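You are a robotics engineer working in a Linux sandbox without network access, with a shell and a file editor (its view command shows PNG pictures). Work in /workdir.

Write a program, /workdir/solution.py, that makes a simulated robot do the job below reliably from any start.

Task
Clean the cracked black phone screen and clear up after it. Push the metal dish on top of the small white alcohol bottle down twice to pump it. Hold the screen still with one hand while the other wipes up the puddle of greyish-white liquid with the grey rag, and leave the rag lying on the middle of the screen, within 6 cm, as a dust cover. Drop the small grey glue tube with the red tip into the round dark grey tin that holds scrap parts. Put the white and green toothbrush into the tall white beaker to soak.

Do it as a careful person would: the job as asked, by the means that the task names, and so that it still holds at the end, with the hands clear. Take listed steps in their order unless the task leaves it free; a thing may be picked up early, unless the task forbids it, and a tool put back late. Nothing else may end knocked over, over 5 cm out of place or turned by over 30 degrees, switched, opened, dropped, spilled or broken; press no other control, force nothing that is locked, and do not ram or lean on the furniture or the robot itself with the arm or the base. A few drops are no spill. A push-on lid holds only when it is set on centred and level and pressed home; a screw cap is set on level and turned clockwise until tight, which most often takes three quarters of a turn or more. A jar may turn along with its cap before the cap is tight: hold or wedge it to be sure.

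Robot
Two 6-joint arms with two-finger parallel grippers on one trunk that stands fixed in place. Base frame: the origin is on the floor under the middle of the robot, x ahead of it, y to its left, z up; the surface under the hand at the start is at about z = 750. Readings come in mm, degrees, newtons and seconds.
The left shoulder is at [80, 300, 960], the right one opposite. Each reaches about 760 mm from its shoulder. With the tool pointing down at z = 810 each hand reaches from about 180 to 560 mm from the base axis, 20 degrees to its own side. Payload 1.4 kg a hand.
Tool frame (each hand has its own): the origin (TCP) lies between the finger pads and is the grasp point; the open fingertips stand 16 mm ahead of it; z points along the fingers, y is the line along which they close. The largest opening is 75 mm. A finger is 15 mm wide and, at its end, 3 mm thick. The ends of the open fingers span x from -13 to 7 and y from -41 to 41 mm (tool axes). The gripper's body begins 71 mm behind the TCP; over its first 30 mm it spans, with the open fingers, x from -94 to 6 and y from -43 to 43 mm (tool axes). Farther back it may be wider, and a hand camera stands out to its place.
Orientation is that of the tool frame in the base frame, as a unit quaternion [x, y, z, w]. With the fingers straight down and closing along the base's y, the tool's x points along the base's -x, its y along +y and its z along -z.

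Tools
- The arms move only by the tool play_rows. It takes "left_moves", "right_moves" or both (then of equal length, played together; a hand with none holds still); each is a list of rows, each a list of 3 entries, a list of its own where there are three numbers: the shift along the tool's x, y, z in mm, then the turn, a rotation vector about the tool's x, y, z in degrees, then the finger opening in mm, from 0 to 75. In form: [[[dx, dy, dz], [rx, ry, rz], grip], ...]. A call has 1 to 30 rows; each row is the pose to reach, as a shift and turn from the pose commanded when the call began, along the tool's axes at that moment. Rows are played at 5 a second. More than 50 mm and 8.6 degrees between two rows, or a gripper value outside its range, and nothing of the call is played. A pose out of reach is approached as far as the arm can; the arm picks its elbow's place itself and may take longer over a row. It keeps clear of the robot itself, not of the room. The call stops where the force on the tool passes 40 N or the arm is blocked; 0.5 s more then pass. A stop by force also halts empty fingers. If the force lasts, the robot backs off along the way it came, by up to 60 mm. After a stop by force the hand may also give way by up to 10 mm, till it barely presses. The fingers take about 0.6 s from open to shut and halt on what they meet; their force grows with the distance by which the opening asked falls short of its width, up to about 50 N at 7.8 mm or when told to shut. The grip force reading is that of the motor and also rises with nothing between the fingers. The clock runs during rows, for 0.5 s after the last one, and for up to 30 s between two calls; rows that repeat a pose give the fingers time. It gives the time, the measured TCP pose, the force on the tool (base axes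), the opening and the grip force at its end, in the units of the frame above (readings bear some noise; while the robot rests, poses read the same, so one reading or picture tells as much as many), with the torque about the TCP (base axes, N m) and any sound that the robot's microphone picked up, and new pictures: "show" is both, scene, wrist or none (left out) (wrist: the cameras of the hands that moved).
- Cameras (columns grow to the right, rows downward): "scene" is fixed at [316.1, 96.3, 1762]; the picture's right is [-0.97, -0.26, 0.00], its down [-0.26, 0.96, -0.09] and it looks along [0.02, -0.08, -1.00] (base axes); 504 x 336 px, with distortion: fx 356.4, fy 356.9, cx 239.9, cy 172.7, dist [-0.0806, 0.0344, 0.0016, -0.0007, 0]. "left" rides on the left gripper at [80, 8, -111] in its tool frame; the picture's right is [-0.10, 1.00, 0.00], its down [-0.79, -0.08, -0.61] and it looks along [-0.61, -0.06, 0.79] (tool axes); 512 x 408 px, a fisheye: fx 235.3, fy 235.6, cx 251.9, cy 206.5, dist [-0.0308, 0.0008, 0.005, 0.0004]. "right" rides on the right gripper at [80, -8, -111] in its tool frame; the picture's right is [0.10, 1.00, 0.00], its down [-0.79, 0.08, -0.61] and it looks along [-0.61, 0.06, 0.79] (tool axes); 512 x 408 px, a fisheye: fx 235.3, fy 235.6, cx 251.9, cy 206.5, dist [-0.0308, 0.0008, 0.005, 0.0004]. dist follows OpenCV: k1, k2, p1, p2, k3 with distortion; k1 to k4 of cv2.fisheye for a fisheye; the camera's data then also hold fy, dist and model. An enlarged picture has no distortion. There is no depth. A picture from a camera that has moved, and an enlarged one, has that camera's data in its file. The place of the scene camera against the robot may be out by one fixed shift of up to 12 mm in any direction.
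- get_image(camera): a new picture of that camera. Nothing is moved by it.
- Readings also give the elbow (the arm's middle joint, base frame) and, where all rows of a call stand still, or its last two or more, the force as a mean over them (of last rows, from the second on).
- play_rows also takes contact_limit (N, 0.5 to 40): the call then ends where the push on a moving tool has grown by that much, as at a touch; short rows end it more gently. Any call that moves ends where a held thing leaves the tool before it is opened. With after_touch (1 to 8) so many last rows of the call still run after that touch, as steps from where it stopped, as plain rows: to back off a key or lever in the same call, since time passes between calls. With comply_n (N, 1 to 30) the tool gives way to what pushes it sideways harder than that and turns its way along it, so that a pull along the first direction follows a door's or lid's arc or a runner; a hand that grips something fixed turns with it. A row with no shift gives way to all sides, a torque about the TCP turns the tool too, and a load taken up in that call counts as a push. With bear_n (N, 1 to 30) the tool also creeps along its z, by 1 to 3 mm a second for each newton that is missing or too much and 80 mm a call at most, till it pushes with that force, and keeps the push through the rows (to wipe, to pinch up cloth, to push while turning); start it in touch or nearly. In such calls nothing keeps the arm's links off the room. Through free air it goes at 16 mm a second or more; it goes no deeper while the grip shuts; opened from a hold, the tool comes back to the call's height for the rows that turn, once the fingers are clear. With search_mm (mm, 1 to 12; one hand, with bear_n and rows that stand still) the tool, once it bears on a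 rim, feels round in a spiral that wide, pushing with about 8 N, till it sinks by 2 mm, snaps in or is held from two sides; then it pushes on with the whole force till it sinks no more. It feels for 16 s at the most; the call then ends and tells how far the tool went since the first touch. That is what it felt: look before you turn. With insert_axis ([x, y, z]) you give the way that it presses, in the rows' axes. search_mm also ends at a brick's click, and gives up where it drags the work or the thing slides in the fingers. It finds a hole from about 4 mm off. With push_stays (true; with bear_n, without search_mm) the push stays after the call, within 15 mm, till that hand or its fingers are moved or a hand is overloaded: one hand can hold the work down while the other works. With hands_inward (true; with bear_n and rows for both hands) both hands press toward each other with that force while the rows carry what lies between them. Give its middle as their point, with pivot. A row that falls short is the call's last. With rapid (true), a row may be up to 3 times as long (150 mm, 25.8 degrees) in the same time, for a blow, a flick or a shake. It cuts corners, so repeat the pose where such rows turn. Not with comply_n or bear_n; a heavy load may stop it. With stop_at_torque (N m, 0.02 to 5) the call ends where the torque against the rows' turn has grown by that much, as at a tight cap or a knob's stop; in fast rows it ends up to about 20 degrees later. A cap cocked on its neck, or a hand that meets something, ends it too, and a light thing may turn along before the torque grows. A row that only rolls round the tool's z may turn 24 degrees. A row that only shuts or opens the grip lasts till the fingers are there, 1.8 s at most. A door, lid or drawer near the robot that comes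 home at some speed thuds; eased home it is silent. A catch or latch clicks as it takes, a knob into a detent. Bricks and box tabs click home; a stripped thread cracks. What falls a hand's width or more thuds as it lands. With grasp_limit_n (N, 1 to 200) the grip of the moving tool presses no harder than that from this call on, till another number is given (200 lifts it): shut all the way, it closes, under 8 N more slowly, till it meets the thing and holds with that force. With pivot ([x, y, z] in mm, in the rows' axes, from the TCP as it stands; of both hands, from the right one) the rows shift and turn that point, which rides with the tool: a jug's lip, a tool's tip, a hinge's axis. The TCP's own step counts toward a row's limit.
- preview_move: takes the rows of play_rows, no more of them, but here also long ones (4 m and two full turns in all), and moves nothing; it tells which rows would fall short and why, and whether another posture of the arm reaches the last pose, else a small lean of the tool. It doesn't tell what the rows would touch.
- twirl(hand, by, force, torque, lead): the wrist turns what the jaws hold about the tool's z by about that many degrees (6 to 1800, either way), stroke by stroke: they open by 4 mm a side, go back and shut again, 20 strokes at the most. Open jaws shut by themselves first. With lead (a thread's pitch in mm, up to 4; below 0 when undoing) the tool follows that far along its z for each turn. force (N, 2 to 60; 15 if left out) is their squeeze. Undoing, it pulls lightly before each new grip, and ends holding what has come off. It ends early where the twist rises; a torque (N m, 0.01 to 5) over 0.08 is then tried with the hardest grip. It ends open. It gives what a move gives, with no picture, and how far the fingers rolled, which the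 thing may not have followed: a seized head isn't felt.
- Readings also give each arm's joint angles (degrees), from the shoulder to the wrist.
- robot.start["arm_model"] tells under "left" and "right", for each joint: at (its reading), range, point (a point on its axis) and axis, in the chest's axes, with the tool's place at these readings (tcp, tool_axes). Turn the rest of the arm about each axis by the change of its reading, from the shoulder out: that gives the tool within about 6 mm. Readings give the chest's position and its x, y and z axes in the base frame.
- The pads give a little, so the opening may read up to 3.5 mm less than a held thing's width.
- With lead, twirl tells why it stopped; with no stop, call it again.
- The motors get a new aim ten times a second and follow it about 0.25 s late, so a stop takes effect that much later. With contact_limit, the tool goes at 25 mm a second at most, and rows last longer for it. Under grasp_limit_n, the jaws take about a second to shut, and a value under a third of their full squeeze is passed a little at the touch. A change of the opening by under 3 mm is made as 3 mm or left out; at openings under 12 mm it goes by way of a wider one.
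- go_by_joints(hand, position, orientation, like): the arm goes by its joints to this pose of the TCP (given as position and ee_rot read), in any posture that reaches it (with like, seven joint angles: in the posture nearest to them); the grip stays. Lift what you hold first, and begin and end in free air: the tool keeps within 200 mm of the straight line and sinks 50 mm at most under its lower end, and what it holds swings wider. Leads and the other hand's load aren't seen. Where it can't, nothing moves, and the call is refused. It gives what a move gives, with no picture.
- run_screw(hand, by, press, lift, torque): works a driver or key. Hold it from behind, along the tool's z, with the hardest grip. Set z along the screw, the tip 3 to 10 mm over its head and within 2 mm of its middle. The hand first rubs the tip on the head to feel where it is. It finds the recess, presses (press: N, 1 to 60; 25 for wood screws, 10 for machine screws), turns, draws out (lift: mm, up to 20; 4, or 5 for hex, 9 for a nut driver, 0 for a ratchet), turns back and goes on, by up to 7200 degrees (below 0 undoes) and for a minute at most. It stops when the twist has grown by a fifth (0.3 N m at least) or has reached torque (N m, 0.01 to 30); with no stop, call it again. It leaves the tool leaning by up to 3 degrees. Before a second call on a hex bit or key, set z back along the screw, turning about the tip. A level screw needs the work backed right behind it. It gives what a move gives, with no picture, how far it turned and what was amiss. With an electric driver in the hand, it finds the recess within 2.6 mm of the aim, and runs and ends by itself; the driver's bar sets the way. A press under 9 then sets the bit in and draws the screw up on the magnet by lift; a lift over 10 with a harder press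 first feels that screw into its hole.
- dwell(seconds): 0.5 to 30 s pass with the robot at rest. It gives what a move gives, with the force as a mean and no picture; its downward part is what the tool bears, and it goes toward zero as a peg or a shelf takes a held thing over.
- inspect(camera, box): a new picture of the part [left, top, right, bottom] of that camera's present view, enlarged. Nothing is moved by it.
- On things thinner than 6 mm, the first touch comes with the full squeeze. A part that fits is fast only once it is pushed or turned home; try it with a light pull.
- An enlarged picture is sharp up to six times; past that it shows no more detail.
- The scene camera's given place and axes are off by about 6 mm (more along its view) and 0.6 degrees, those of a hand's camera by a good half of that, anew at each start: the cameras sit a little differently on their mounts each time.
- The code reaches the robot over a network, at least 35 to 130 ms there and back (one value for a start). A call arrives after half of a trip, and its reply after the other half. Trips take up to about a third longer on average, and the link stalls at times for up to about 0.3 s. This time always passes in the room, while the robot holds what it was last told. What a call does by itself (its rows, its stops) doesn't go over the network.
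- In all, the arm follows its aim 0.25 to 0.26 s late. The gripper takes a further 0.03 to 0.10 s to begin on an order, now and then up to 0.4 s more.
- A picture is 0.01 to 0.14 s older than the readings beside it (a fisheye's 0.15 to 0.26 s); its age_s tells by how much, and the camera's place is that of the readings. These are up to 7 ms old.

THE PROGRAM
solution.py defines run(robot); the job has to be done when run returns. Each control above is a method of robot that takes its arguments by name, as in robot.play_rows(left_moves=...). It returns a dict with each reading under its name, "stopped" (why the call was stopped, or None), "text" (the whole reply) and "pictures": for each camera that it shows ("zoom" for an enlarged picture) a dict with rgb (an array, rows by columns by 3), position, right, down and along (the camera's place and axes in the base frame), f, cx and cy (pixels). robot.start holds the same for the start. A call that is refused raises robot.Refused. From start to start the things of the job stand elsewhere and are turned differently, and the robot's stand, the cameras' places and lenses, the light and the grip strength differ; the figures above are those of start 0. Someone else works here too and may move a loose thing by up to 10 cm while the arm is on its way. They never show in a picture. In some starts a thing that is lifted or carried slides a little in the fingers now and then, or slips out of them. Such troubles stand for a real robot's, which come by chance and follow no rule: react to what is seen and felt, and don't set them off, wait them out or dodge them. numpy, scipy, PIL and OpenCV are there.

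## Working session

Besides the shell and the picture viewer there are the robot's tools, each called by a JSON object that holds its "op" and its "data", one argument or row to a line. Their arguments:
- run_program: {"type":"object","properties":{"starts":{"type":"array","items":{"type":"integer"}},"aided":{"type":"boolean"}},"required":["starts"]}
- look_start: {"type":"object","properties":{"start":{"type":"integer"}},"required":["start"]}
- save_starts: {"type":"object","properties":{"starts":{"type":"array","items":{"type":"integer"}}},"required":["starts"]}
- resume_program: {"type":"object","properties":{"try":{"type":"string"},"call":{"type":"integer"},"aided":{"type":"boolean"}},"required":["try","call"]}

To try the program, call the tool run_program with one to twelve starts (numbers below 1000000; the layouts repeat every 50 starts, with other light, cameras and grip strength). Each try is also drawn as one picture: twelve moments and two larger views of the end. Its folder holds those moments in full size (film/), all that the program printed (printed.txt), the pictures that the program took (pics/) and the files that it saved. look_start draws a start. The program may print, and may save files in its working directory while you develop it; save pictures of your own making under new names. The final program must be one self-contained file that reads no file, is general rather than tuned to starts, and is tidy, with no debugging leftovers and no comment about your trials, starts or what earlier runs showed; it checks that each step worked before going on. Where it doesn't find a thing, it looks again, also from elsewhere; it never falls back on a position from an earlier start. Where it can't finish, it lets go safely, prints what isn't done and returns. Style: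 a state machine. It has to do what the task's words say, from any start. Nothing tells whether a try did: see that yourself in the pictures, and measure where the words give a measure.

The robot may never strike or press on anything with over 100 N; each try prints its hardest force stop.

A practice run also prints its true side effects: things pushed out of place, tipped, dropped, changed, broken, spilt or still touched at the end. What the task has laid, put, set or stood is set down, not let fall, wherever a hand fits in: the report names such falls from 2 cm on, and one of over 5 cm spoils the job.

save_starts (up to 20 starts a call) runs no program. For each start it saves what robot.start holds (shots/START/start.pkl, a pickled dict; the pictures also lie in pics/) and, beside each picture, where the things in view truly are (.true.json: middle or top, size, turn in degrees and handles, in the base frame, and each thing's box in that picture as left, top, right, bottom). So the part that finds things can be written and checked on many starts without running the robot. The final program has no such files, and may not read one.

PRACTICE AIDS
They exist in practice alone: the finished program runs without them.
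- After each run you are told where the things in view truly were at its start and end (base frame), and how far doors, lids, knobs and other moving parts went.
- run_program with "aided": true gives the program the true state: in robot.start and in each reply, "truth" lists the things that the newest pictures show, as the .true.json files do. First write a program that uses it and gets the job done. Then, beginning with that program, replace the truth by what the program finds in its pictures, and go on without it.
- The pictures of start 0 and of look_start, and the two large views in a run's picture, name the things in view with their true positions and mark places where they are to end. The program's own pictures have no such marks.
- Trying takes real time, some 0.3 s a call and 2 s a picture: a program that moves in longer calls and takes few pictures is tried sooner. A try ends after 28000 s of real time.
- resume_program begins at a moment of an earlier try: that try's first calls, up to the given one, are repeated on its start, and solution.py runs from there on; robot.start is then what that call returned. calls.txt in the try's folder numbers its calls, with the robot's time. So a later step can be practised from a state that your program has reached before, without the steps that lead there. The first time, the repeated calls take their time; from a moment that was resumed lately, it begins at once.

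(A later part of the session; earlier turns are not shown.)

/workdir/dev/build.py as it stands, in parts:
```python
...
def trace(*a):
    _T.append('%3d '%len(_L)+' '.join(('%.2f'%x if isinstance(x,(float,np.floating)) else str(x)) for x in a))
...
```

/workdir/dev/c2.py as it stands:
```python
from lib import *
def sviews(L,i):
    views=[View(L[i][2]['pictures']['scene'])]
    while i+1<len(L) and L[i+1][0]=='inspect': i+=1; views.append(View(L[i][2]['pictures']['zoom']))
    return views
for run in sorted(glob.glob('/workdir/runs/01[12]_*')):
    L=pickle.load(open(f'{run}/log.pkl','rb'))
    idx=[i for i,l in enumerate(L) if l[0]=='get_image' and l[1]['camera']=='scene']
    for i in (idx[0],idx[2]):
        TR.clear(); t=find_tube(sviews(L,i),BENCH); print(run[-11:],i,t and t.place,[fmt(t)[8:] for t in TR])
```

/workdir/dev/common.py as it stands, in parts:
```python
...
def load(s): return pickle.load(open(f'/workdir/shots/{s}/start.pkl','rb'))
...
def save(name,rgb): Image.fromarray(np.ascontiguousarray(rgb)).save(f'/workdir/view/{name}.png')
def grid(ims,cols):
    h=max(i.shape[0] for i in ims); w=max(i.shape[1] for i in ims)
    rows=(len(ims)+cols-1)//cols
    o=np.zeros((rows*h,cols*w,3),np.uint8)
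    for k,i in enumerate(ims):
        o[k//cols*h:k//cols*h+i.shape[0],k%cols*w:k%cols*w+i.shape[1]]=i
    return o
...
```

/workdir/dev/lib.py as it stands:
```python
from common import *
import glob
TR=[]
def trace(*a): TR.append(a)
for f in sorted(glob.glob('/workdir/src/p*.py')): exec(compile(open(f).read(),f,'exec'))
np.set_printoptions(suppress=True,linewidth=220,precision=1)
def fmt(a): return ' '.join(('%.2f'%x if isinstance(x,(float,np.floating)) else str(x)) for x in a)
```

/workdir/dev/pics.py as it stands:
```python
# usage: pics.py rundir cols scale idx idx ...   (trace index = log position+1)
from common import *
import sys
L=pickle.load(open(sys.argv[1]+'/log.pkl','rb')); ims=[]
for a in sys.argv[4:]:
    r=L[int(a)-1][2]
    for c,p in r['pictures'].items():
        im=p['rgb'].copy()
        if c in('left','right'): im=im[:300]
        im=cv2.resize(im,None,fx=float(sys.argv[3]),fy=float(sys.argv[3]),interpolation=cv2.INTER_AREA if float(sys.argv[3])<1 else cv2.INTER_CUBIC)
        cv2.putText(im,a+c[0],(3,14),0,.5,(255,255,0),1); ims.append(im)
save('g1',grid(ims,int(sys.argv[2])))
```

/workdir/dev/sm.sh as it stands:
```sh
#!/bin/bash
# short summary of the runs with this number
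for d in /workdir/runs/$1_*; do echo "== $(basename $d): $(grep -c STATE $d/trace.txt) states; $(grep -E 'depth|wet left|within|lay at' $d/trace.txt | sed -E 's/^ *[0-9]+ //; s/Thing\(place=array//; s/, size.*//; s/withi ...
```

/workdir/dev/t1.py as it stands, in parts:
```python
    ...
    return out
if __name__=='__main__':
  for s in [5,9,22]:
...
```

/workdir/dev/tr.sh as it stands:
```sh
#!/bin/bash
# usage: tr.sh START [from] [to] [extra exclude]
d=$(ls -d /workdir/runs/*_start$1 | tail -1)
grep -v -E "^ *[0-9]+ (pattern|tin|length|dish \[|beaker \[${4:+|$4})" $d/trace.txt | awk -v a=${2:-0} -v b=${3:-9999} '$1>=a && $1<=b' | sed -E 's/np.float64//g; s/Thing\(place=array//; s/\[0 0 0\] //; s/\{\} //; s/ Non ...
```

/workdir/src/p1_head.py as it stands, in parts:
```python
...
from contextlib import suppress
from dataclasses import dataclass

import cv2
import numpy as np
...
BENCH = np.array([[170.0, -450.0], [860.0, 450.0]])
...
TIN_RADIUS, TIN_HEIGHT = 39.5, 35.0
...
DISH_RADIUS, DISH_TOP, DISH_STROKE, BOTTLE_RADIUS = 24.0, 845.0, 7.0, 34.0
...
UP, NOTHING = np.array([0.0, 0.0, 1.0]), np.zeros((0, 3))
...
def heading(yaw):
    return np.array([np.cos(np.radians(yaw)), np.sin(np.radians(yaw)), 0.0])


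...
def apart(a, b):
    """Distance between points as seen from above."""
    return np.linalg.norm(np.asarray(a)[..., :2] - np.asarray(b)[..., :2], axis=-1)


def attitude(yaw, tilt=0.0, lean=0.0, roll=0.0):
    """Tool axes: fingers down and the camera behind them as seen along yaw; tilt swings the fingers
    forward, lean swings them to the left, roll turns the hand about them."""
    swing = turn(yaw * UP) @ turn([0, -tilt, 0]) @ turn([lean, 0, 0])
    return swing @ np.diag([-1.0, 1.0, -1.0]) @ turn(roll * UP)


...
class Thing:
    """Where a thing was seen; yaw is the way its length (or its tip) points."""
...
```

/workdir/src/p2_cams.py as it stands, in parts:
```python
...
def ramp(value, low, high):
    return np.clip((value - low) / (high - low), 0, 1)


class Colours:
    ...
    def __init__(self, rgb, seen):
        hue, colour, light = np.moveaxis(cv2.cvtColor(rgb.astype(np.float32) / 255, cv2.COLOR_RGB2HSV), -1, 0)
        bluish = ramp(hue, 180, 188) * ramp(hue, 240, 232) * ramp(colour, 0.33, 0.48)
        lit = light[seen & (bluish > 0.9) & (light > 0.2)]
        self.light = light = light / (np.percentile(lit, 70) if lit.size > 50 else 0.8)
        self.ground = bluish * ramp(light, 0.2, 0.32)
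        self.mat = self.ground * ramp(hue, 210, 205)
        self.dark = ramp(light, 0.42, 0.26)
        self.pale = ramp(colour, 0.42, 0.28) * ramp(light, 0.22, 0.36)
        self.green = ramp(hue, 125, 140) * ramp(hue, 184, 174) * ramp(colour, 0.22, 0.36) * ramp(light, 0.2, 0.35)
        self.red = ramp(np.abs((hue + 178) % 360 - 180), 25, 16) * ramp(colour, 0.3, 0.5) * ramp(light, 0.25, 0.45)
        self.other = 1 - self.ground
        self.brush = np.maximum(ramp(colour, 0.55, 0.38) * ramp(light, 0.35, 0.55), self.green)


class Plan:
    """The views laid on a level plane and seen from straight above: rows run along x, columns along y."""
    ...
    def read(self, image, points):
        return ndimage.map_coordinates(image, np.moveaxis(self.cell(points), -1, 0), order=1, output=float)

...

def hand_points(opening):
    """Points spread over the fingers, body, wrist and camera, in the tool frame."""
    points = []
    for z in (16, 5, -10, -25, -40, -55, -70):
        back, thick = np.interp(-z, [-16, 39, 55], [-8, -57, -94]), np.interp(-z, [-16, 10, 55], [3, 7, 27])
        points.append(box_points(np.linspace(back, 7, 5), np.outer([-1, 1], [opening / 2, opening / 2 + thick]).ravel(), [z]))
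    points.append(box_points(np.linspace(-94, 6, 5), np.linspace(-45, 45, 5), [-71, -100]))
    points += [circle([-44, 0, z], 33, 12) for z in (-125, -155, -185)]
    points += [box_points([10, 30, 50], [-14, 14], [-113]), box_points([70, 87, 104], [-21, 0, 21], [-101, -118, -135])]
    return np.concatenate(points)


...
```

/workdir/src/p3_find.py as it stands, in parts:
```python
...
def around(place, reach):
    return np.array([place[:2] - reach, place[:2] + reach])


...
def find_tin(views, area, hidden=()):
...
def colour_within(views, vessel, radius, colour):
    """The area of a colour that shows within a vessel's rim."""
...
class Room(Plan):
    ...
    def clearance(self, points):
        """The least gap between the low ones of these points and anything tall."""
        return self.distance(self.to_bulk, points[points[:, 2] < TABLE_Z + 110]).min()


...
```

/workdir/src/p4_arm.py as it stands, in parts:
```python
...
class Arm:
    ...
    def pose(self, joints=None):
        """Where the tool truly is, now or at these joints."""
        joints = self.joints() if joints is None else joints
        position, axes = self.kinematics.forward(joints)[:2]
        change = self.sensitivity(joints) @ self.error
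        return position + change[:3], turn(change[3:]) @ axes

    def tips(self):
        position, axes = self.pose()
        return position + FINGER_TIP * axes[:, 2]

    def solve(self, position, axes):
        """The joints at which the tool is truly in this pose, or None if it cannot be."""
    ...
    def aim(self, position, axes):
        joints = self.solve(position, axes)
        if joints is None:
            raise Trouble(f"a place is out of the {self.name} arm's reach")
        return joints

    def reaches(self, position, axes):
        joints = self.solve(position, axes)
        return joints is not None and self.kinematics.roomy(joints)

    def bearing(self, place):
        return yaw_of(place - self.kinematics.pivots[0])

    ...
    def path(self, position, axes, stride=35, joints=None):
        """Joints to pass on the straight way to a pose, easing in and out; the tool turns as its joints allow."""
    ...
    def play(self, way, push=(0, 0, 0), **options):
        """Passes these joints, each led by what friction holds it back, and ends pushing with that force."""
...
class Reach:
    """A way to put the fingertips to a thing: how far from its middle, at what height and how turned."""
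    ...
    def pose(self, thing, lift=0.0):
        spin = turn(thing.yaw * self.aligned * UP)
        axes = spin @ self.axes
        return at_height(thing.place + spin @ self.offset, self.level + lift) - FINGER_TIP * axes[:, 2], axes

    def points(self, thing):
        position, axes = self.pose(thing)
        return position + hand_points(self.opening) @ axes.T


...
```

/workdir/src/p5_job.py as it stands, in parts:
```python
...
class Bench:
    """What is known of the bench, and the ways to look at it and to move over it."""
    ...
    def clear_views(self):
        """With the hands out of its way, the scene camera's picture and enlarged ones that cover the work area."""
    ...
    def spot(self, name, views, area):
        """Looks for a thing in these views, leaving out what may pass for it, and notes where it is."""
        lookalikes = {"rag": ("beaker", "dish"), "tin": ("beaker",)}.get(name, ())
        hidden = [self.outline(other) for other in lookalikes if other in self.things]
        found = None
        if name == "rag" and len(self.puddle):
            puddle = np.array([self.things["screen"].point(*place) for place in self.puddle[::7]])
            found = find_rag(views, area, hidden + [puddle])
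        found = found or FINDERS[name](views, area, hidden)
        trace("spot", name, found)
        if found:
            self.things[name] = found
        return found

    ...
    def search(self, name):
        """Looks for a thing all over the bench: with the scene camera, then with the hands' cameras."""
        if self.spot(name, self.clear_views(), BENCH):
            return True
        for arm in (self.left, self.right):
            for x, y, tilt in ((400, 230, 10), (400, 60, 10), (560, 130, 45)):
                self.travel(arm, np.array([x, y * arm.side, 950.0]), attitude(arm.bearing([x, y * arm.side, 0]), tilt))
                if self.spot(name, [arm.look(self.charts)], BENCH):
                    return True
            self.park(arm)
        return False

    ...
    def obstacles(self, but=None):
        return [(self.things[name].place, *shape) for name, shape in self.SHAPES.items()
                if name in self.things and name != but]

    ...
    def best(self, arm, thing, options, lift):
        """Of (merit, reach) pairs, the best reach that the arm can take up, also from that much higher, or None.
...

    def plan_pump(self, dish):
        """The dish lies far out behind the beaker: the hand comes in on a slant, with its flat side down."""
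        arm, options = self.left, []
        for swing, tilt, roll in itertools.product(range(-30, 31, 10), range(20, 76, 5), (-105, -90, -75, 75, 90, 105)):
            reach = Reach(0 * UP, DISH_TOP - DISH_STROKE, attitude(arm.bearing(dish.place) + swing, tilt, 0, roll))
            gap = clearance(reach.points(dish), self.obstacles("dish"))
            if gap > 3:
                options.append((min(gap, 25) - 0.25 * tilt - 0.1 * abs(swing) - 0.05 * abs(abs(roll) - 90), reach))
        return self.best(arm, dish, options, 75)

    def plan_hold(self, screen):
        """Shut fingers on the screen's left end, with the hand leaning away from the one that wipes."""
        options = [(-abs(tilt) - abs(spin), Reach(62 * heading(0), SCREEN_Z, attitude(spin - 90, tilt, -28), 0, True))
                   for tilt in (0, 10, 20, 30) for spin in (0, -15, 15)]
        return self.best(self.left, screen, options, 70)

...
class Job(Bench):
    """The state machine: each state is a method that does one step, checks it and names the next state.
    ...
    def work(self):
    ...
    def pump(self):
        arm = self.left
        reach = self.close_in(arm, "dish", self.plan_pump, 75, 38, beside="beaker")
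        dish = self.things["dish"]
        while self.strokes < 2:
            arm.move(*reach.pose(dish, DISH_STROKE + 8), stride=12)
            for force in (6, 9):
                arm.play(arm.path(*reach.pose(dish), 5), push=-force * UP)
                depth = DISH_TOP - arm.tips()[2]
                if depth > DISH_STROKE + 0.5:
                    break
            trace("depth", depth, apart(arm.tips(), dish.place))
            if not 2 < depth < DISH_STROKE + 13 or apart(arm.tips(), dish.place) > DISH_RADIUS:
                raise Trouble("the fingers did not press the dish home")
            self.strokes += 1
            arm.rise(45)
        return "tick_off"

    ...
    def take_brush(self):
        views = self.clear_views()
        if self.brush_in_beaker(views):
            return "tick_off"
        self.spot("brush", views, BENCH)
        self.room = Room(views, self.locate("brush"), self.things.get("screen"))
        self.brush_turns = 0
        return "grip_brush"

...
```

View /workdir/view/g1.png

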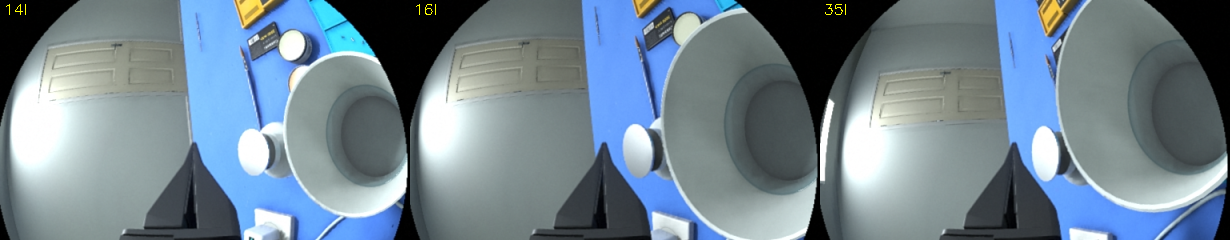

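```bash
cd /workdir/dev; cat > c4.py <<'E'
from lib import *
L=pickle.load(open('/workdir/runs/013_start13/log.pkl','rb'))
class Rb:
    start=L[0][2]
b=Bench(Rb()); arm=b.left
def study(dish,beaker,swings,tilts,rolls,offs=(0,)):
    b.things={'dish':Thing(np.array([*dish,845.])),'beaker':Thing(np.array([*beaker,866.]))}
    d=b.things['dish']; out=[]
    for swing,tilt,roll,off in itertools.product(swings,tilts,rolls,offs):
        yaw=arm.bearing(d.place)+swing
        r=Reach(9*heading(arm.bearing(d.place)+off),DISH_TOP-DISH_STROKE,attitude(yaw,tilt,0,roll))
        P=r.points(d); gap=clearance(P,b.obstacles('dish'))
        if gap>5 and arm.reaches(*r.pose(d)):
            k=np.argmin(np.maximum(apart(P,beaker)-48,P[:,2]-866))
            j=arm.aim(*r.pose(d)); out.append((min(gap,25)-.1*tilt-.6*max(56-j[2],0),gap,swing,tilt,roll,off,j,arm.reaches(*r.pose(d,75)),hand_points(0)[k]))
    out.sort(key=lambda o:-o[0]); print(dish,beaker,len(out))
    for o in out[:5]: print('  ',fmt(o))
for dy in (25,75,125):
    study((725,dy),(615,dy-5),range(-40,1,5),range(45,76,5),(-120,-110,-100,-90,-80,75,90,105),(110,140,170))
E
time python3 c4.py
```

```text
(725, 25) (615, 20) 106
   8.22 20.12 -20 65 -110 110 [11.9 76.5 47.  -5.  62.6 96. ] True [  6.  45. -71.]
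   7.93 23.96 -25 65 -110 140 [11.1 79.6 40.1  0.4 57.5 92.7] True [  7.  27. -55.]
   7.81 21.74 -25 70 -120 110 [ 10.7  80.7  44.4 -10.8  55.8 105.7] True [  6.  45. -71.]
   7.79 15.97 -20 70 -110 140 [ 11.9  75.7  54.  -16.8  61.4  98.6] True [  70.   21. -101.]
   7.37 17.38 -20 65 -110 140 [12.1 75.  50.2 -6.7 62.7 96.1] True [  7.  27. -55.]
(725, 75) (615, 70) 176
   12.23 21.98 -25 65 -110 110 [ 6.8 74.5 50.6 -4.8 57.  92.4] True [  6.  45. -71.]
   11.44 23.60 -30 70 -120 110 [  5.6  79.1  47.4 -10.   50.1 102.3] True [  6.  45. -71.]
   10.87 25.03 -30 65 -110 140 [ 6.  77.8 43.3  1.3 52.1 88.7] True [  7.  27. -55.]
   10.70 20.02 -20 60 -100 110 [ 8.1 71.6 50.5  1.7 63.9 83.6] True [  7.  27. -55.]
   10.55 20.80 -30 70 -120 140 [  5.8  77.6  50.6 -11.7  50.2 102.4] True [  6.  45. -71.]
(725, 125) (615, 120) 201
   13.55 23.23 -30 65 -110 110 [ 1.6 74.2 50.7 -2.3 51.7 88.4] True [  7.  27. -55.]
   12.42 25.10 -35 70 -120 110 [ 0.5 79.  46.7 -6.6 44.6 98.3] True [  6.  45. -71.]
   12.32 20.95 -25 60 -100 110 [ 2.9 70.8 51.6  3.3 58.8 79.5] True [  7.  27. -55.]
   11.44 22.06 -35 70 -120 140 [ 0.6 77.5 50.  -8.4 44.7 98.5] True [  6.  45. -71.]
   11.33 19.24 -30 65 -110 140 [ 1.8 72.7 53.7 -3.9 51.8 88.5] True [  7.  27. -55.]
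real	0m11.082s
user	0m11.185s
sys	0m0.076s
```

```bash
cd /workdir; python3 - <<'E'
def sub(f,a,b):
    s=open(f).read(); assert s.count(a)==1,(f,a[:50],s.count(a)); open(f,'w').write(s.replace(a,b))
f='src/p5_job.py'
s=open(f).read(); a=s.index('    def plan_pump'); b=s.index('    def plan_hold')
open(f,'w').write(s[:a]+'''    def plan_pump(self, dish):
        """The dish lies far out behind the beaker: the hand comes in on a slant, with its flat side down, and
        presses a little off the middle if that gives it more room."""
        arm, options = self.left, []
        bearing, rolls = arm.bearing(dish.place), (-120, -110, -100, -90, -75, 75, 90, 105)
        for swing, tilt, roll, aside in itertools.product(range(-35, 26, 5), range(25, 76, 5), rolls, (0, 8)):
            reach = Reach(aside * heading(bearing + 120), DISH_TOP - DISH_STROKE, attitude(bearing + swing, tilt, 0, roll))
            gap = clearance(reach.points(dish), self.obstacles("dish"))
            if gap > 5:
                awkward = 0.2 * tilt + 0.1 * abs(swing) + 0.05 * abs(abs(roll) - 90) + 0.4 * aside
                options.append((min(gap, 22) - awkward, reach))
        return self.best(arm, dish, options, 75)

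'''+s[b:])
sub(f,'''            for force in (6, 9):
                arm.play(arm.path(*reach.pose(dish), 5), push=-force * UP)
                depth = DISH_TOP - arm.tips()[2]
                if depth > DISH_STROKE + 0.5:
                    break
            trace("depth", depth, apart(arm.tips(), dish.place))
            if not 2 < depth < DISH_STROKE + 13 or apart(arm.tips(), dish.place) > DISH_RADIUS:
''','''            arm.play(arm.path(*reach.pose(dish), 5), push=-6 * UP)
            depth = DISH_TOP - arm.tips()[2]
            if depth < DISH_STROKE + 1:
                with suppress(Trouble):  # a stop here only tells that the dish is home
                    arm.play(arm.path(*reach.pose(dish), 5), push=-7.5 * UP)
                depth = max(depth, DISH_TOP - arm.tips()[2])
            trace("depth", depth, apart(arm.tips(), dish.place))
            if not 2 < depth < DISH_STROKE + 13 or apart(arm.tips(), dish.place) > DISH_RADIUS:
''')
sub(f,'''        if self.spot(name, self.clear_views(), BENCH):
            return True
''','''        views = self.clear_views()
        if name != "beaker":
            self.spot("beaker", views, BENCH)
        if self.spot(name, views, BENCH):
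            return True
''')
sub('src/p4_arm.py','''        return position + hand_points(self.opening) @ axes.T''','''        return position + hand_points(self.opening) @ axes.T''')
sub('src/p2_cams.py','''def hand_points(opening):''','''@lru_cache(maxsize=64)
def hand_points(opening):''')
sub('src/p1_head.py','from dataclasses import dataclass\n','from dataclasses import dataclass\nfrom functools import lru_cache\n')
E
cd dev; python3 build.py dev
```

```text
(no output)
```

{"op": "run_program", "data": {
  "starts": [13,15,22,25,56,57]
}}

```text
start 13: the program ran to its end; ended at 302 s after 155 calls; force stops 0; side effects: none; picture: runs/014_start13/film.png
truly, at the start (base frame, mm): alcohol dish middle [725.0, 75.0, 843.0], slid to -0.0 (shut 0.0, open 7.0); grey cleaning rag middle [383.0, -149.0, 767.0], its own corners [[352.0, -135.0, 762.0], [367.0, -123.0, 756.0], [358.0, -134.0, 756.0], [360.0, -149.0, 755.0]], 30% lying open; cracked phone screen middle [397.0, -37.0, 754.0], turned -93.0 degrees; small glue tube middle [381.0, 225.0, 754.0], turned -114.0 degrees; scrap tin middle [450.0, 235.0, 768.0], turned -90.0 degrees; cleaning brush middle [508.0, -174.0, 761.0], turned 45.0 degrees; waste water beaker middle [615.0, 70.0, 811.0], turned -90.0 degrees; heat switch middle [400.0, -425.0, 811.0], turned to -9.0 degrees (shut -9.0, open 9.0); dead camera module middle [450.0, 252.0, 757.0], turned -90.0 degrees; tweezer leaf middle [439.0, -229.0, 757.0], turned to -0.0 degrees (shut 0.0, open 3.0); flux syringe middle [480.0, -267.0, 759.0], turned 26.0 degrees; cross precision screwdriver middle [487.0, -240.0, 759.0], turned 26.0 degrees; dead camera module middle [458.0, 235.0, 757.0], turned -70.0 degrees;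 black tweezers middle [437.0, -232.0, 754.0], turned -132.0 degrees; dead camera module middle [450.0, 218.0, 757.0], turned -50.0 degrees; flux brush middle [502.0, -244.0, 756.0], turned 26.0 degrees
truly, at the end (base frame, mm): alcohol dish middle [725.0, 75.0, 843.0], slid to -0.0 (shut 0.0, open 7.0); grey cleaning rag middle [396.0, -61.0, 763.0], its own corners [[371.0, -105.0, 759.0], [370.0, -93.0, 763.0], [373.0, -22.0, 770.0], [373.0, -30.0, 763.0]], 53% lying open; cracked phone screen middle [400.0, -41.0, 754.0], turned -94.0 degrees; small glue tube middle [450.0, 225.0, 762.0], turned 15.0 degrees; scrap tin middle [453.0, 232.0, 768.0], turned -94.0 degrees; cleaning brush middle [617.0, 77.0, 819.0], turned -152.0 degrees; waste water beaker middle [615.0, 70.0, 811.0], turned -90.0 degrees; heat switch middle [400.0, -425.0, 811.0], turned to -9.0 degrees (shut -9.0, open 9.0); microscope head middle [517.0, 520.0, 961.0], slid to 30.0 (shut 0.0, open 30.0); vacuum switch middle [400.0, -455.0, 811.0], turned to -9.0 degrees (shut -9.0, open 9.0); focus knob middle [572.0, 488.0, 962.0], turned to 269.8 degrees (shut 0.0, open 270.0); dead camera module middle [453.0, 250.0, 757.0], turned -94.0 degrees; tweezer leaf middle [439.0, -229.0, 757.0], turned to -0.0 degrees (shut 0.0, open 3.0); dead camera module middle [460.0, 233.0, 757.0], turned -74.0 degrees; dead camera module middle [451.0, 216.0, 757.0], turned -54.0 degrees; cross precision screwdriver middle [487.0, -240.0, 759.0], turned 26.0 degrees
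truly, parts that move: alcohol dish slides from 0 (shut) to 7 (open) mm: -0 at the start, -0 to 7 on the way, -0 at the end; heat switch turns from -9 (shut) to 9 (open) degrees: -9 at the start, -9 to -9 on the way, -9 at the end; tweezer leaf turns from 0 (shut) to 3 (open) degrees: -0 at the start, -0 to -0 on the way, -0 at the end; vacuum switch turns from -9 (shut) to 9 (open) degrees: -9 at the start, -9 to -9 on the way, -9 at the end; microscope head slides from 0 (shut) to 30 (open) mm: 30 at the start, 30 to 30 on the way, 30 at the end; focus knob turns from 0 (shut) to 270 (open) degrees: 269.8 at the start, 269.8 to 269.8 on the way, 269.8 at the end; flip phone lid turns from 0 (shut) to 160 (open) degrees: -0 at the start, -0 to -0 on the way, -0 at the end
The job is done.

start 15: the program ran to its end; ended at 279 s after 144 calls; force stops 0; side effects: none; picture: runs/014_start15/film.png
truly, at the start (base frame, mm): alcohol dish middle [725.0, 25.0, 843.0], slid to -0.0 (shut 0.0, open 7.0); grey cleaning rag middle [383.0, -199.0, 767.0], its own corners [[352.0, -185.0, 762.0], [367.0, -173.0, 756.0], [358.0, -184.0, 756.0], [360.0, -199.0, 755.0]], 30% lying open; cracked phone screen middle [397.0, -87.0, 754.0], turned -93.0 degrees; small glue tube middle [384.0, 118.0, 754.0], turned 11.0 degrees; scrap tin middle [450.0, 185.0, 768.0], turned -90.0 degrees; cleaning brush middle [508.0, -224.0, 761.0], turned 45.0 degrees; waste water beaker middle [615.0, 20.0, 811.0], turned -90.0 degrees; tweezer leaf middle [439.0, -279.0, 757.0], turned to -0.0 degrees (shut 0.0, open 3.0); black tweezers middle [437.0, -282.0, 754.0], turned -132.0 degrees; cross precision screwdriver middle [487.0, -290.0, 759.0], turned 26.0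 degrees; flux syringe middle [480.0, -317.0, 759.0], turned 26.0 degrees; flux brush middle [502.0, -294.0, 756.0], turned 26.0 degrees; steel probe middle [498.0, -274.0, 755.0], turned 18.0 degrees; dead camera module middle [450.0, 202.0, 757.0], turned -90.0 degrees; nylon pry stick middle [502.0, -260.0, 754.0], turned 26.0 degrees; dead camera module middle [458.0, 185.0, 757.0], turned -70.0 degrees
truly, at the end (base frame, mm): alcohol dish middle [725.0, 25.0, 843.0], slid to -0.0 (shut 0.0, open 7.0); grey cleaning rag middle [397.0, -111.0, 763.0], its own corners [[367.0, -152.0, 759.0], [369.0, -141.0, 764.0], [377.0, -72.0, 773.0], [378.0, -77.0, 763.0]], 52% lying open; cracked phone screen middle [398.0, -88.0, 754.0], turned -93.0 degrees; small glue tube middle [443.0, 179.0, 762.0], turned -28.0 degrees; scrap tin middle [450.0, 185.0, 768.0], turned -90.0 degrees; cleaning brush middle [620.0, 22.0, 819.0], turned -142.0 degrees; waste water beaker middle [615.0, 20.0, 811.0], turned -90.0 degrees; microscope head middle [517.0, 470.0, 961.0], slid to 30.0 (shut 0.0, open 30.0); focus knob middle [572.0, 438.0, 962.0], turned to 269.8 degrees (shut 0.0, open 270.0); heat switch middle [400.0, -475.0, 811.0], turned to -9.0 degrees (shut -9.0, open 9.0); vacuum switch middle [400.0, -505.0, 811.0], turned to -9.0 degrees (shut -9.0, open 9.0); tweezer leaf middle [439.0, -279.0, 757.0], turned to -0.0 degrees (shut 0.0, open 3.0); black tweezers middle [436.0, -282.0, 754.0], turned -131.0 degrees; cross precision screwdriver middle [487.0, -290.0, 759.0], turned 26.0 degrees; flux syringe middle [480.0, -317.0, 759.0], turned 26.0 degrees; dead camera module middle [450.0, 202.0, 757.0], turned -90.0 degrees
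truly, parts that move: alcohol dish slides from 0 (shut) to 7 (open) mm: -0 at the start, -0 to 7 on the way, -0 at the end; tweezer leaf turns from 0 (shut) to 3 (open) degrees: -0 at the start, -0 to -0 on the way, -0 at the end; heat switch turns from -9 (shut) to 9 (open) degrees: -9 at the start, -9 to -9 on the way, -9 at the end; vacuum switch turns from -9 (shut) to 9 (open) degrees: -9 at the start, -9 to -9 on the way, -9 at the end; microscope head slides from 0 (shut) to 30 (open) mm: 30 at the start, 30 to 30 on the way, 30 at the end; focus knob turns from 0 (shut) to 270 (open) degrees: 269.8 at the start, 269.8 to 269.8 on the way, 269.8 at the end; flip phone lid turns from 0 (shut) to 160 (open) degrees: -0 at the start, -0 to -0 on the way, -0 at the end
The job is done.

start 22: the program ran to its end; ended at 384 s after 220 calls; force stops 0; side effects: none; picture: runs/014_start22/film.png
truly, at the start (base frame, mm): alcohol dish middle [625.0, 75.0, 843.0], slid to -0.0 (shut 0.0, open 7.0); grey cleaning rag middle [283.0, -149.0, 767.0], its own corners [[252.0, -135.0, 762.0], [267.0, -123.0, 756.0], [258.0, -134.0, 756.0], [260.0, -149.0, 755.0]], 30% lying open; cracked phone screen middle [297.0, -37.0, 754.0], turned -93.0 degrees; small glue tube middle [383.0, 154.0, 754.0], turned 116.0 degrees; scrap tin middle [292.0, 212.0, 768.0], turned 88.0 degrees; cleaning brush middle [408.0, -174.0, 761.0], turned 45.0 degrees; waste water beaker middle [515.0, 70.0, 811.0], turned -90.0 degrees; flux syringe middle [380.0, -267.0, 759.0], turned 26.0 degrees; cross precision screwdriver middle [387.0, -240.0, 759.0], turned 26.0 degrees; flux brush middle [402.0, -244.0, 756.0], turned 26.0 degrees; steel probe middle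 [398.0, -224.0, 755.0], turned 18.0 degrees; tweezer leaf middle [339.0, -229.0, 757.0], turned to -0.0 degrees (shut 0.0, open 3.0); nylon pry stick middle [402.0, -210.0, 754.0], turned 26.0 degrees; black tweezers middle [337.0, -232.0, 754.0], turned -132.0 degrees; star precision screwdriver middle [500.0, -345.0, 755.0], turned -6.0 degrees; flip phone lid middle [496.0, 232.0, 764.0], turned to -0.0 degrees (shut 0.0, open 160.0)
truly, at the end (base frame, mm): alcohol dish middle [631.0, 72.0, 843.0], slid to -0.0 (shut 0.0, open 7.0); grey cleaning rag middle [295.0, -63.0, 763.0], its own corners [[271.0, -109.0, 759.0], [267.0, -93.0, 763.0], [274.0, -20.0, 769.0], [273.0, -32.0, 759.0]], 54% lying open; cracked phone screen middle [301.0, -40.0, 754.0], turned -94.0 degrees; small glue tube middle [290.0, 205.0, 762.0], turned 165.0 degrees; scrap tin middle [292.0, 212.0, 768.0], turned 88.0 degrees; cleaning brush middle [519.0, 73.0, 819.0], turned -142.0 degrees; waste water beaker middle [515.0, 70.0, 811.0], turned -90.0 degrees; microscope head middle [417.0, 520.0, 961.0], slid to 30.0 (shut 0.0, open 30.0); focus knob middle [472.0, 488.0, 962.0], turned to 269.8 degrees (shut 0.0, open 270.0); heat switch middle [300.0, -425.0, 811.0], turned to -9.0 degrees (shut -9.0, open 9.0); vacuum switch middle [300.0, -455.0, 811.0], turned to -9.0 degrees (shut -9.0, open 9.0); flux syringe middle [380.0, -267.0, 759.0], turned 26.0 degrees; cross precision screwdriver middle [387.0, -240.0, 759.0], turned 26.0 degrees; tweezer leaf middle [340.0, -229.0, 757.0], turned to -0.0 degrees (shut 0.0, open 3.0); black tweezers middle [337.0, -232.0, 754.0], turned -132.0 degrees; flux brush middle [402.0, -244.0, 756.0], turned 26.0 degrees
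truly, parts that move: alcohol dish slides from 0 (shut) to 7 (open) mm: -0 at the start, -0 to 7 on the way, -0 at the end; tweezer leaf turns from 0 (shut) to 3 (open) degrees: -0 at the start, -0 to -0 on the way, -0 at the end; flip phone lid turns from 0 (shut) to 160 (open) degrees: -0 at the start, -0 to -0 on the way, -0 at the end; heat switch turns from -9 (shut) to 9 (open) degrees: -9 at the start, -9 to -9 on the way, -9 at the end; microscope head slides from 0 (shut) to 30 (open) mm: 30 at the start, 30 to 30 on the way, 30 at the end; focus knob turns from 0 (shut) to 270 (open) degrees: 269.8 at the start, 269.8 to 269.8 on the way, 269.8 at the end; vacuum switch turns from -9 (shut) to 9 (open) degrees: -9 at the start, -9 to -9 on the way, -9 at the end; test button slides from 0 (shut) to 3 (open) mm: -0 at the start, -0 to -0 on the way, -0 at the end
Not done: drop the glue tube into the tin (the tube is nowhere to be seen).

start 25: the program ran to its end; ended at 266 s after 160 calls; force stops 0; side effects: none; picture: runs/014_start25/film.png
truly, at the start (base frame, mm): alcohol dish middle [675.0, 75.0, 843.0], slid to -0.0 (shut 0.0, open 7.0); grey cleaning rag middle [333.0, -149.0, 767.0], its own corners [[302.0, -135.0, 762.0], [317.0, -123.0, 756.0], [308.0, -134.0, 756.0], [310.0, -149.0, 755.0]], 30% lying open; cracked phone screen middle [347.0, -37.0, 754.0], turned -93.0 degrees; small glue tube middle [372.0, 147.0, 754.0], turned 28.0 degrees; scrap tin middle [334.0, 219.0, 768.0], turned -175.0 degrees; cleaning brush middle [458.0, -174.0, 761.0], turned 45.0 degrees; waste water beaker middle [565.0, 70.0, 811.0], turned -90.0 degrees; flux syringe middle [430.0, -267.0, 759.0], turned 26.0 degrees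; cross precision screwdriver middle [437.0, -240.0, 759.0], turned 26.0 degrees; tweezer leaf middle [389.0, -229.0, 757.0], turned to -0.0 degrees (shut 0.0, open 3.0); flux brush middle [452.0, -244.0, 756.0], turned 26.0 degrees; black tweezers middle [387.0, -232.0, 754.0], turned -132.0 degrees; steel probe middle [448.0, -224.0, 755.0], turned 18.0 degrees; heat switch middle [350.0, -425.0, 811.0], turned to -9.0 degrees (shut -9.0, open 9.0); dead camera module middle [351.0, 221.0, 757.0], turned -175.0 degrees; nylon pry stick middle [452.0, -210.0, 754.0], turned 26.0 degrees
truly, at the end (base frame, mm): alcohol dish middle [675.0, 75.0, 843.0], slid to -0.0 (shut 0.0, open 7.0); grey cleaning rag middle [347.0, -40.0, 772.0], its own corners [[316.0, -28.0, 776.0], [333.0, -16.0, 765.0], [325.0, -20.0, 763.0], [323.0, -30.0, 760.0]], 27% lying open; cracked phone screen middle [350.0, -42.0, 754.0], turned -94.0 degrees; small glue tube middle [330.0, 222.0, 762.0], turned -23.0 degrees; scrap tin middle [334.0, 219.0, 768.0], turned -175.0 degrees; cleaning brush middle [568.0, 75.0, 819.0], turned -146.0 degrees; waste water beaker middle [565.0, 70.0, 811.0], turned -90.0 degrees; microscope head middle [467.0, 520.0, 961.0], slid to 30.0 (shut 0.0, open 30.0); heat switch middle [350.0, -425.0, 811.0], turned to -9.0 degrees (shut -9.0, open 9.0); vacuum switch middle [350.0, -455.0, 811.0], turned to -9.0 degrees (shut -9.0, open 9.0); focus knob middle [522.0, 488.0, 962.0], turned to 269.8 degrees (shut 0.0, open 270.0); dead camera module middle [317.0, 218.0, 757.0], turned -135.0 degrees; dead camera module middle [351.0, 221.0, 757.0], turned -175.0 degrees; dead camera module middle [334.0, 209.0, 757.0], turned -155.0 degrees; tweezer leaf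 middle [389.0, -229.0, 757.0], turned to -0.0 degrees (shut 0.0, open 3.0); flux syringe middle [430.0, -267.0, 759.0], turned 26.0 degrees
truly, parts that move: alcohol dish slides from 0 (shut) to 7 (open) mm: -0 at the start, -0 to 7 on the way, -0 at the end; tweezer leaf turns from 0 (shut) to 3 (open) degrees: -0 at the start, -0 to -0 on the way, -0 at the end; heat switch turns from -9 (shut) to 9 (open) degrees: -9 at the start, -9 to -9 on the way, -9 at the end; vacuum switch turns from -9 (shut) to 9 (open) degrees: -9 at the start, -9 to -9 on the way, -9 at the end; microscope head slides from 0 (shut) to 30 (open) mm: 30 at the start, 30 to 30 on the way, 30 at the end; focus knob turns from 0 (shut) to 270 (open) degrees: 269.8 at the start, 269.8 to 269.8 on the way, 269.8 at the end; flip phone lid turns from 0 (shut) to 160 (open) degrees: -0 at the start, -0 to -0 on the way, -0 at the end
The job is done.

start 56: the program ran to its end; ended at 349 s after 198 calls; force stops 0; side effects: none; picture: runs/014_start56/film.png
truly, at the start (base frame, mm): alcohol dish middle [625.0, 25.0, 843.0], slid to -0.0 (shut 0.0, open 7.0); grey cleaning rag middle [283.0, -199.0, 767.0], its own corners [[252.0, -185.0, 762.0], [267.0, -173.0, 756.0], [258.0, -184.0, 756.0], [260.0, -199.0, 755.0]], 30% lying open; cracked phone screen middle [297.0, -87.0, 754.0], turned -93.0 degrees; small glue tube middle [312.0, 118.0, 754.0], turned -1.0 degrees; scrap tin middle [350.0, 185.0, 768.0], turned -90.0 degrees; cleaning brush middle [408.0, -224.0, 761.0], turned 45.0 degrees; waste water beaker middle [515.0, 20.0, 811.0], turned -90.0 degrees; flux syringe middle [380.0, -317.0, 759.0], turned 26.0 degrees; flux brush middle [402.0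, -294.0, 756.0], turned 26.0 degrees; cross precision screwdriver middle [387.0, -290.0, 759.0], turned 26.0 degrees; steel probe middle [398.0, -274.0, 755.0], turned 18.0 degrees; nylon pry stick middle [402.0, -260.0, 754.0], turned 26.0 degrees; tweezer leaf middle [339.0, -279.0, 757.0], turned to -0.0 degrees (shut 0.0, open 3.0); black tweezers middle [337.0, -282.0, 754.0], turned -132.0 degrees; dead camera module middle [350.0, 202.0, 757.0], turned -90.0 degrees; phone circuit board middle [475.0, -224.0, 754.0], turned -92.0 degrees
truly, at the end (base frame, mm): alcohol dish middle [625.0, 25.0, 843.0], slid to -0.0 (shut 0.0, open 7.0); grey cleaning rag middle [297.0, -93.0, 771.0], its own corners [[265.0, -84.0, 780.0], [283.0, -67.0, 773.0], [274.0, -71.0, 768.0], [272.0, -80.0, 759.0]], 28% lying open; cracked phone screen middle [298.0, -86.0, 754.0], turned -93.0 degrees; small glue tube middle [345.0, 181.0, 761.0], turned -21.0 degrees; scrap tin middle [350.0, 185.0, 768.0], turned -90.0 degrees; cleaning brush middle [519.0, 23.0, 819.0], turned -141.0 degrees; waste water beaker middle [515.0, 20.0, 811.0], turned -90.0 degrees; microscope head middle [417.0, 470.0, 961.0], slid to 30.0 (shut 0.0, open 30.0); focus knob middle [472.0, 438.0, 962.0], turned to 269.8 degrees (shut 0.0, open 270.0); heat switch middle [300.0, -475.0, 811.0], turned to -9.0 degrees (shut -9.0, open 9.0); tweezer leaf middle [338.0, -278.0, 757.0], turned to -0.0 degrees (shut 0.0, open 3.0); vacuum switch middle [300.0, -505.0, 811.0], turned to -9.0 degrees (shut -9.0, open 9.0); cross precision screwdriver middle [387.0, -290.0, 759.0], turned 26.0 degrees; flux syringe middle [380.0, -317.0, 759.0], turned 26.0 degrees; black tweezers middle [335.0, -281.0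, 754.0], turned -130.0 degrees; flux brush middle [402.0, -294.0, 756.0], turned 26.0 degrees
truly, parts that move: alcohol dish slides from 0 (shut) to 7 (open) mm: -0 at the start, -0 to -0 on the way, -0 at the end; tweezer leaf turns from 0 (shut) to 3 (open) degrees: -0 at the start, -0 to -0 on the way, -0 at the end; microscope head slides from 0 (shut) to 30 (open) mm: 30 at the start, 30 to 30 on the way, 30 at the end; focus knob turns from 0 (shut) to 270 (open) degrees: 269.8 at the start, 269.8 to 269.8 on the way, 269.8 at the end; heat switch turns from -9 (shut) to 9 (open) degrees: -9 at the start, -9 to -9 on the way, -9 at the end; vacuum switch turns from -9 (shut) to 9 (open) degrees: -9 at the start, -9 to -9 on the way, -9 at the end; flip phone lid turns from 0 (shut) to 160 (open) degrees: -0 at the start, -0 to -0 on the way, -0 at the end
Not done: pump the alcohol bottle twice (the left hand has no room at the dish).

start 57: the program ran to its end; ended at 283 s after 167 calls; force stops 0; side effects: none; picture: runs/014_start57/film.png
truly, at the start (base frame, mm): alcohol dish middle [675.0, 75.0, 843.0], slid to -0.0 (shut 0.0, open 7.0); grey cleaning rag middle [333.0, -149.0, 767.0], its own corners [[302.0, -135.0, 762.0], [317.0, -123.0, 756.0], [308.0, -134.0, 756.0], [310.0, -149.0, 755.0]], 30% lying open; cracked phone screen middle [347.0, -37.0, 754.0], turned -93.0 degrees; small glue tube middle [322.0, 229.0, 754.0], turned -131.0 degrees; scrap tin middle [400.0, 235.0, 768.0], turned -90.0 degrees; cleaning brush middle [458.0, -174.0, 761.0], turned 45.0 degrees; waste water beaker middle [565.0, 70.0, 811.0], turned -90.0 degrees; flux syringe middle [430.0, -267.0, 759.0], turned 26.0 degrees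; dead camera module middle [400.0, 252.0, 757.0], turned -90.0 degrees; cross precision screwdriver middle [437.0, -240.0, 759.0], turned 26.0 degrees; dead camera module middle [408.0, 235.0, 757.0], turned -70.0 degrees; tweezer leaf middle [389.0, -229.0, 757.0], turned to -0.0 degrees (shut 0.0, open 3.0); flux brush middle [452.0, -244.0, 756.0], turned 26.0 degrees; heat switch middle [350.0, -425.0, 811.0], turned to -9.0 degrees (shut -9.0, open 9.0); dead camera module middle [400.0, 218.0, 757.0], turned -50.0 degrees; black tweezers middle [387.0, -232.0, 754.0], turned -132.0 degrees
truly, at the end (base frame, mm): alcohol dish middle [676.0, 75.0, 843.0], slid to -0.0 (shut 0.0, open 7.0); grey cleaning rag middle [348.0, -41.0, 771.0], its own corners [[318.0, -28.0, 775.0], [337.0, -15.0, 764.0], [326.0, -21.0, 759.0], [325.0, -32.0, 761.0]], 27% lying open; cracked phone screen middle [350.0, -42.0, 754.0], turned -94.0 degrees; small glue tube middle [395.0, 228.0, 762.0], turned -10.0 degrees; scrap tin middle [400.0, 235.0, 768.0], turned -90.0 degrees; cleaning brush middle [569.0, 73.0, 819.0], turned -138.0 degrees; waste water beaker middle [565.0, 70.0, 811.0], turned -90.0 degrees; heat switch middle [350.0, -425.0, 811.0], turned to -9.0 degrees (shut -9.0, open 9.0); microscope head middle [467.0, 520.0, 961.0], slid to 30.0 (shut 0.0, open 30.0); vacuum switch middle [350.0, -455.0, 811.0], turned to -9.0 degrees (shut -9.0, open 9.0); focus knob middle [522.0, 488.0, 962.0], turned to 269.8 degrees (shut 0.0, open 270.0); dead camera module middle [400.0, 252.0, 757.0], turned -90.0 degrees; tweezer leaf middle [389.0, -230.0, 757.0], turned to -0.0 degrees (shut 0.0, open 3.0); dead camera module middle [408.0, 235.0, 757.0], turned -70.0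 degrees; flux syringe middle [430.0, -267.0, 759.0], turned 26.0 degrees; cross precision screwdriver middle [437.0, -240.0, 759.0], turned 26.0 degrees
truly, parts that move: alcohol dish slides from 0 (shut) to 7 (open) mm: -0 at the start, -0 to 7 on the way, -0 at the end; tweezer leaf turns from 0 (shut) to 3 (open) degrees: -0 at the start, -0 to -0 on the way, -0 at the end; heat switch turns from -9 (shut) to 9 (open) degrees: -9 at the start, -9 to -9 on the way, -9 at the end; vacuum switch turns from -9 (shut) to 9 (open) degrees: -9 at the start, -9 to -9 on the way, -9 at the end; microscope head slides from 0 (shut) to 30 (open) mm: 30 at the start, 30 to 30 on the way, 30 at the end; focus knob turns from 0 (shut) to 270 (open) degrees: 269.8 at the start, 269.8 to 269.8 on the way, 269.8 at the end; flip phone lid turns from 0 (shut) to 160 (open) degrees: -0 at the start, -0 to -0 on the way, -0 at the end
The job is done.
```

```bash
cd /workdir/dev; ./sm.sh 014
```

```text
== 014_start13: 27 states; depth 7 7;depth 7 6;wet left 0;red 15;green 0;lay at ([ 368.5, -232.8, 762. ]), yaw=270;green 381;red 32;green 380;
== 014_start15: 27 states; depth 10 8;depth 9 8;wet left 0;red 8;green 0;lay at ([ 393. , -297.6, 762. ]), yaw=270;green 400;green 400;red 30;
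== 014_start22: 36 states; depth 8 2;depth 8 5;wet left 0;red 0;red 5;red 5;red 4;red 5;green 0;lay at ([ 277.6, -238.6, 762. ]), yaw=264;green 387;green 393;
 95 TROUBLE the tube does not show in the tin
119 TROUBLE the tube is nowhere to be seen
143 TROUBLE the tube is nowhere to be seen
167 TROUBLE the tube is nowhere to be seen
== 014_start25: 27 states; depth 9 2;depth 9 2;wet left 0;red 10;green 0;lay at ([424.5, -87.8, 762. ]), yaw=96;green 462;red 42;green 462;
== 014_start56: 36 states; wet left 0;red 7;red 35;green 0;lay at ([ 370.8, -133.6, 762. ]), yaw=276;green 343;red 33;green 346;
 15 TROUBLE the left hand has no room at the dish
 30 TROUBLE the left hand has no room at the dish
 45 TROUBLE the left hand has no room at the dish
 60 TROUBLE the left hand has no room at the dish
== 014_start57: 27 states; depth 7 0;depth 7 2;wet left 0;red 8;green 0;lay at ([ 339.5, -227.7, 762. ]), yaw=264;green 440;green 444;red 36;
```

```bash
cd /workdir/dev; ./tr.sh 56 0 16 'play|learn|travel|STATE' | cut -c1-120 | grep -E "dish|beaker|best"; cat > c4.py <<'E'
from lib import *
L=pickle.load(open('/workdir/runs/014_start56/log.pkl','rb'))
class Rb:
    start=L[0][2]
b=Bench(Rb()); arm=b.left
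print(arm.kinematics.low,arm.kinematics.high)
def study(dish,beaker,swings,tilts,rolls,offs=(0,)):
    b.things={'dish':Thing(np.array([*dish,845.])),'beaker':Thing(np.array([*beaker,866.]))}
    d=b.things['dish']; out=[]
    for swing,tilt,roll,off in itertools.product(swings,tilts,rolls,offs):
        yaw=arm.bearing(d.place)+swing
        r=Reach(off*heading(arm.bearing(d.place)+120),DISH_TOP-DISH_STROKE,attitude(yaw,tilt,0,roll))
        P=r.points(d); gap=clearance(P,b.obstacles('dish'))
        if gap>5 and arm.reaches(*r.pose(d)):
            j=arm.aim(*r.pose(d)); out.append((min(gap,22)-.2*tilt-.6*max(56-j[2],0),gap,swing,tilt,roll,off,j,arm.solve(*r.pose(d,75))))
    out.sort(key=lambda o:-o[0]); print(dish,beaker,len(out))
    for o in out[:3]: print('  ',fmt(o))
study((625,25),(515,20),range(-35,26,5),range(25,76,5),(-120,-110,-100,-90,-75,75,90,105),(0,8))
E
python3 c4.py; cat > c5.py <<'E'
from lib import *
exec(open('c2.py').read().split('for run')[0])
ims=[]
for run in sorted(glob.glob('/workdir/runs/014_*')):
    L=pickle.load(open(f'{run}/log.pkl','rb'))
    idx=[i for i,l in enumerate(L) if l[0]=='get_image' and l[1]['camera']=='scene']
    for i in (idx[0],idx[-1]):
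        v=sviews(L,i); t=find_tin(v,BENCH); p=Plan(v,around(t.place,50),785,.6); ims.append(p.rgb[::-1,::-1]); print(run[-7:],round(colour_within(v,t,TIN_RADIUS,'red')),end='; ')
save('g1',grid(ims,6))
E
python3 c5.py
```

```text
 10 spot beaker ([514., 7., 866.]), yaw=0.0
 10 spot dish ([625.2, 9.2, 845.]), yaw=0.0
 10 best 14.00 (array([-0., 0., 0.]), 0.0, array([20.4, 58. , 56.1, 34. , 82.8, 96.8]))
 13 spot dish ([624.4, 9.2, 845.]), yaw=0.0
 13 spot beaker ([515., 7., 866.]), yaw=0.0
 15 spot dish ([527.6, -5.2, 845.]), yaw=0.0
 15 spot beaker ([515., 9., 866.]), yaw=0.0
 15 best -inf None
 15 TROUBLE the left hand has no room at the dish
[-148.  -88.   17.  -88.    2. -118.] [173. 118. 175.  88. 178. 118.]
(625, 25) (515, 20) 746
   16.00 23.11 -10 30 -120 8 [ 19.   57.9  57.4  35.7  81.6 105.2] [ 19.   56.1  43.7  51.3  81.6 105.2]
   16.00 22.00 -5 30 -110 8 [ 19.7  57.8  56.9  35.8  84.4 100.3] [ 19.7  56.3  42.6  51.6  84.4 100.3]
   15.46 21.46 -5 30 -120 8 [ 19.9  56.1  61.   33.4  84.5 110.4] [ 19.9  53.6  48.5  48.4  84.5 110.4]
start13 0; start13 29; start15 0; start15 31; start22 0; start22 4; start25 0; start25 44; start56 0; start56 34; start57 0; start57 36; 
```

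View /workdir/view/g1.png

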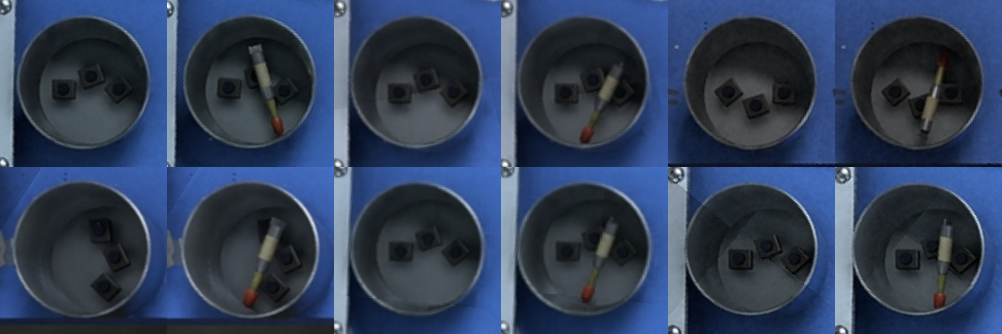

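```bash
cd /workdir; python3 - <<'E'
def sub(f,a,b):
    s=open(f).read(); assert s.count(a)==1,(f,a[:50],s.count(a)); open(f,'w').write(s.replace(a,b))
sub('src/p5_job.py','''{"rag": ("beaker", "dish"), "tin": ("beaker",)}''','''{"rag": ("beaker", "dish"), "tin": ("beaker",), "dish": ("beaker",)}''')
sub('src/p2_cams.py',"ramp(colour, 0.3, 0.5) * ramp(light, 0.25, 0.45)","ramp(colour, 0.3, 0.5) * ramp(light, 0.12, 0.24)")
E
cd dev; cat > replay.py <<'E'
# usage: replay.py RUNDIR regex [stop]  -- runs the present code on logged replies till the calls differ
from lib import *
import sys,re,traceback
class Diverged(BaseException): pass
class Rb:
    class Refused(Exception): pass
    def __init__(s,L,stop): s.L=L; s.i=1; s.start=L[0][2]; s.stop=stop
    def __getattr__(s,n):
        def f(**k):
            if s.i>=min(len(s.L),s.stop): raise Diverged('end')
            m,a,o=s.L[s.i]
            if m!=n or a.get('camera')!=k.get('camera') or ('left_moves' in a)!=('left_moves' in k): raise Diverged(f'{s.i}: {n} vs {m}')
            s.i+=1; return o
        return f
def replay(d,pat,stop=9999):
    global trace
    rb=Rb(pickle.load(open(d+'/log.pkl','rb')),stop); out=[]
    import lib
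    lib.trace=lambda *a: out.append('%d '%rb.i+fmt(a))
    try: job=Job(rb); job.work()
    except Diverged as e: out.append(f'DIVERGED {e}')
    for l in out:
        if re.search(pat+'|DIVERGED',l): print(re.sub(r' +',' ',l.replace('np.float64','').replace('Thing(place=array','').replace(', size=(0.0, 0.0))',''))[:200])
    return job
if __name__=='__main__': replay(sys.argv[1],sys.argv[2],int(sys.argv[3]) if len(sys.argv)>3 else 9999)
E
python3 replay.py ../runs/014_start56 'dish' 16; python3 c5.py; echo; python3 c2.py | grep -c None; python3 pics.py ../runs/014_start56 2 1 13 15
```

```text
10 dish [ 564.4 -124.4 845. ] 0.82 0.32 0.33 0.99
10 dish [ 298. -115.6 845. ] 0.80 0.41 0.57 1.00
10 dish [565.2 -70. 845. ] 0.79 0.05 0.04 0.94
10 dish [625.2 9.2 845. ] 0.75 0.89 1.00 1.00
10 spot dish ([625.2, 9.2, 845. ]), yaw=0.0
13 dish [624.4 9.2 845. ] 0.65 0.89 0.99 1.00
13 spot dish ([624.4, 9.2, 845. ]), yaw=0.0
15 dish [574.8 -46. 845. ] 0.46 0.04 0.03 0.60
15 dish [566.8 -58. 845. ] 0.43 0.04 0.03 0.63
15 dish [622. 10. 845.] 0.61 0.74 0.96 1.00
15 spot dish ([622., 10., 845.]), yaw=0.0
DIVERGED end
start13 0; start13 45; start15 0; start15 44; start22 0; start22 29; start25 0; start25 60; start56 0; start56 45; start57 0; start57 45; 
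7
```

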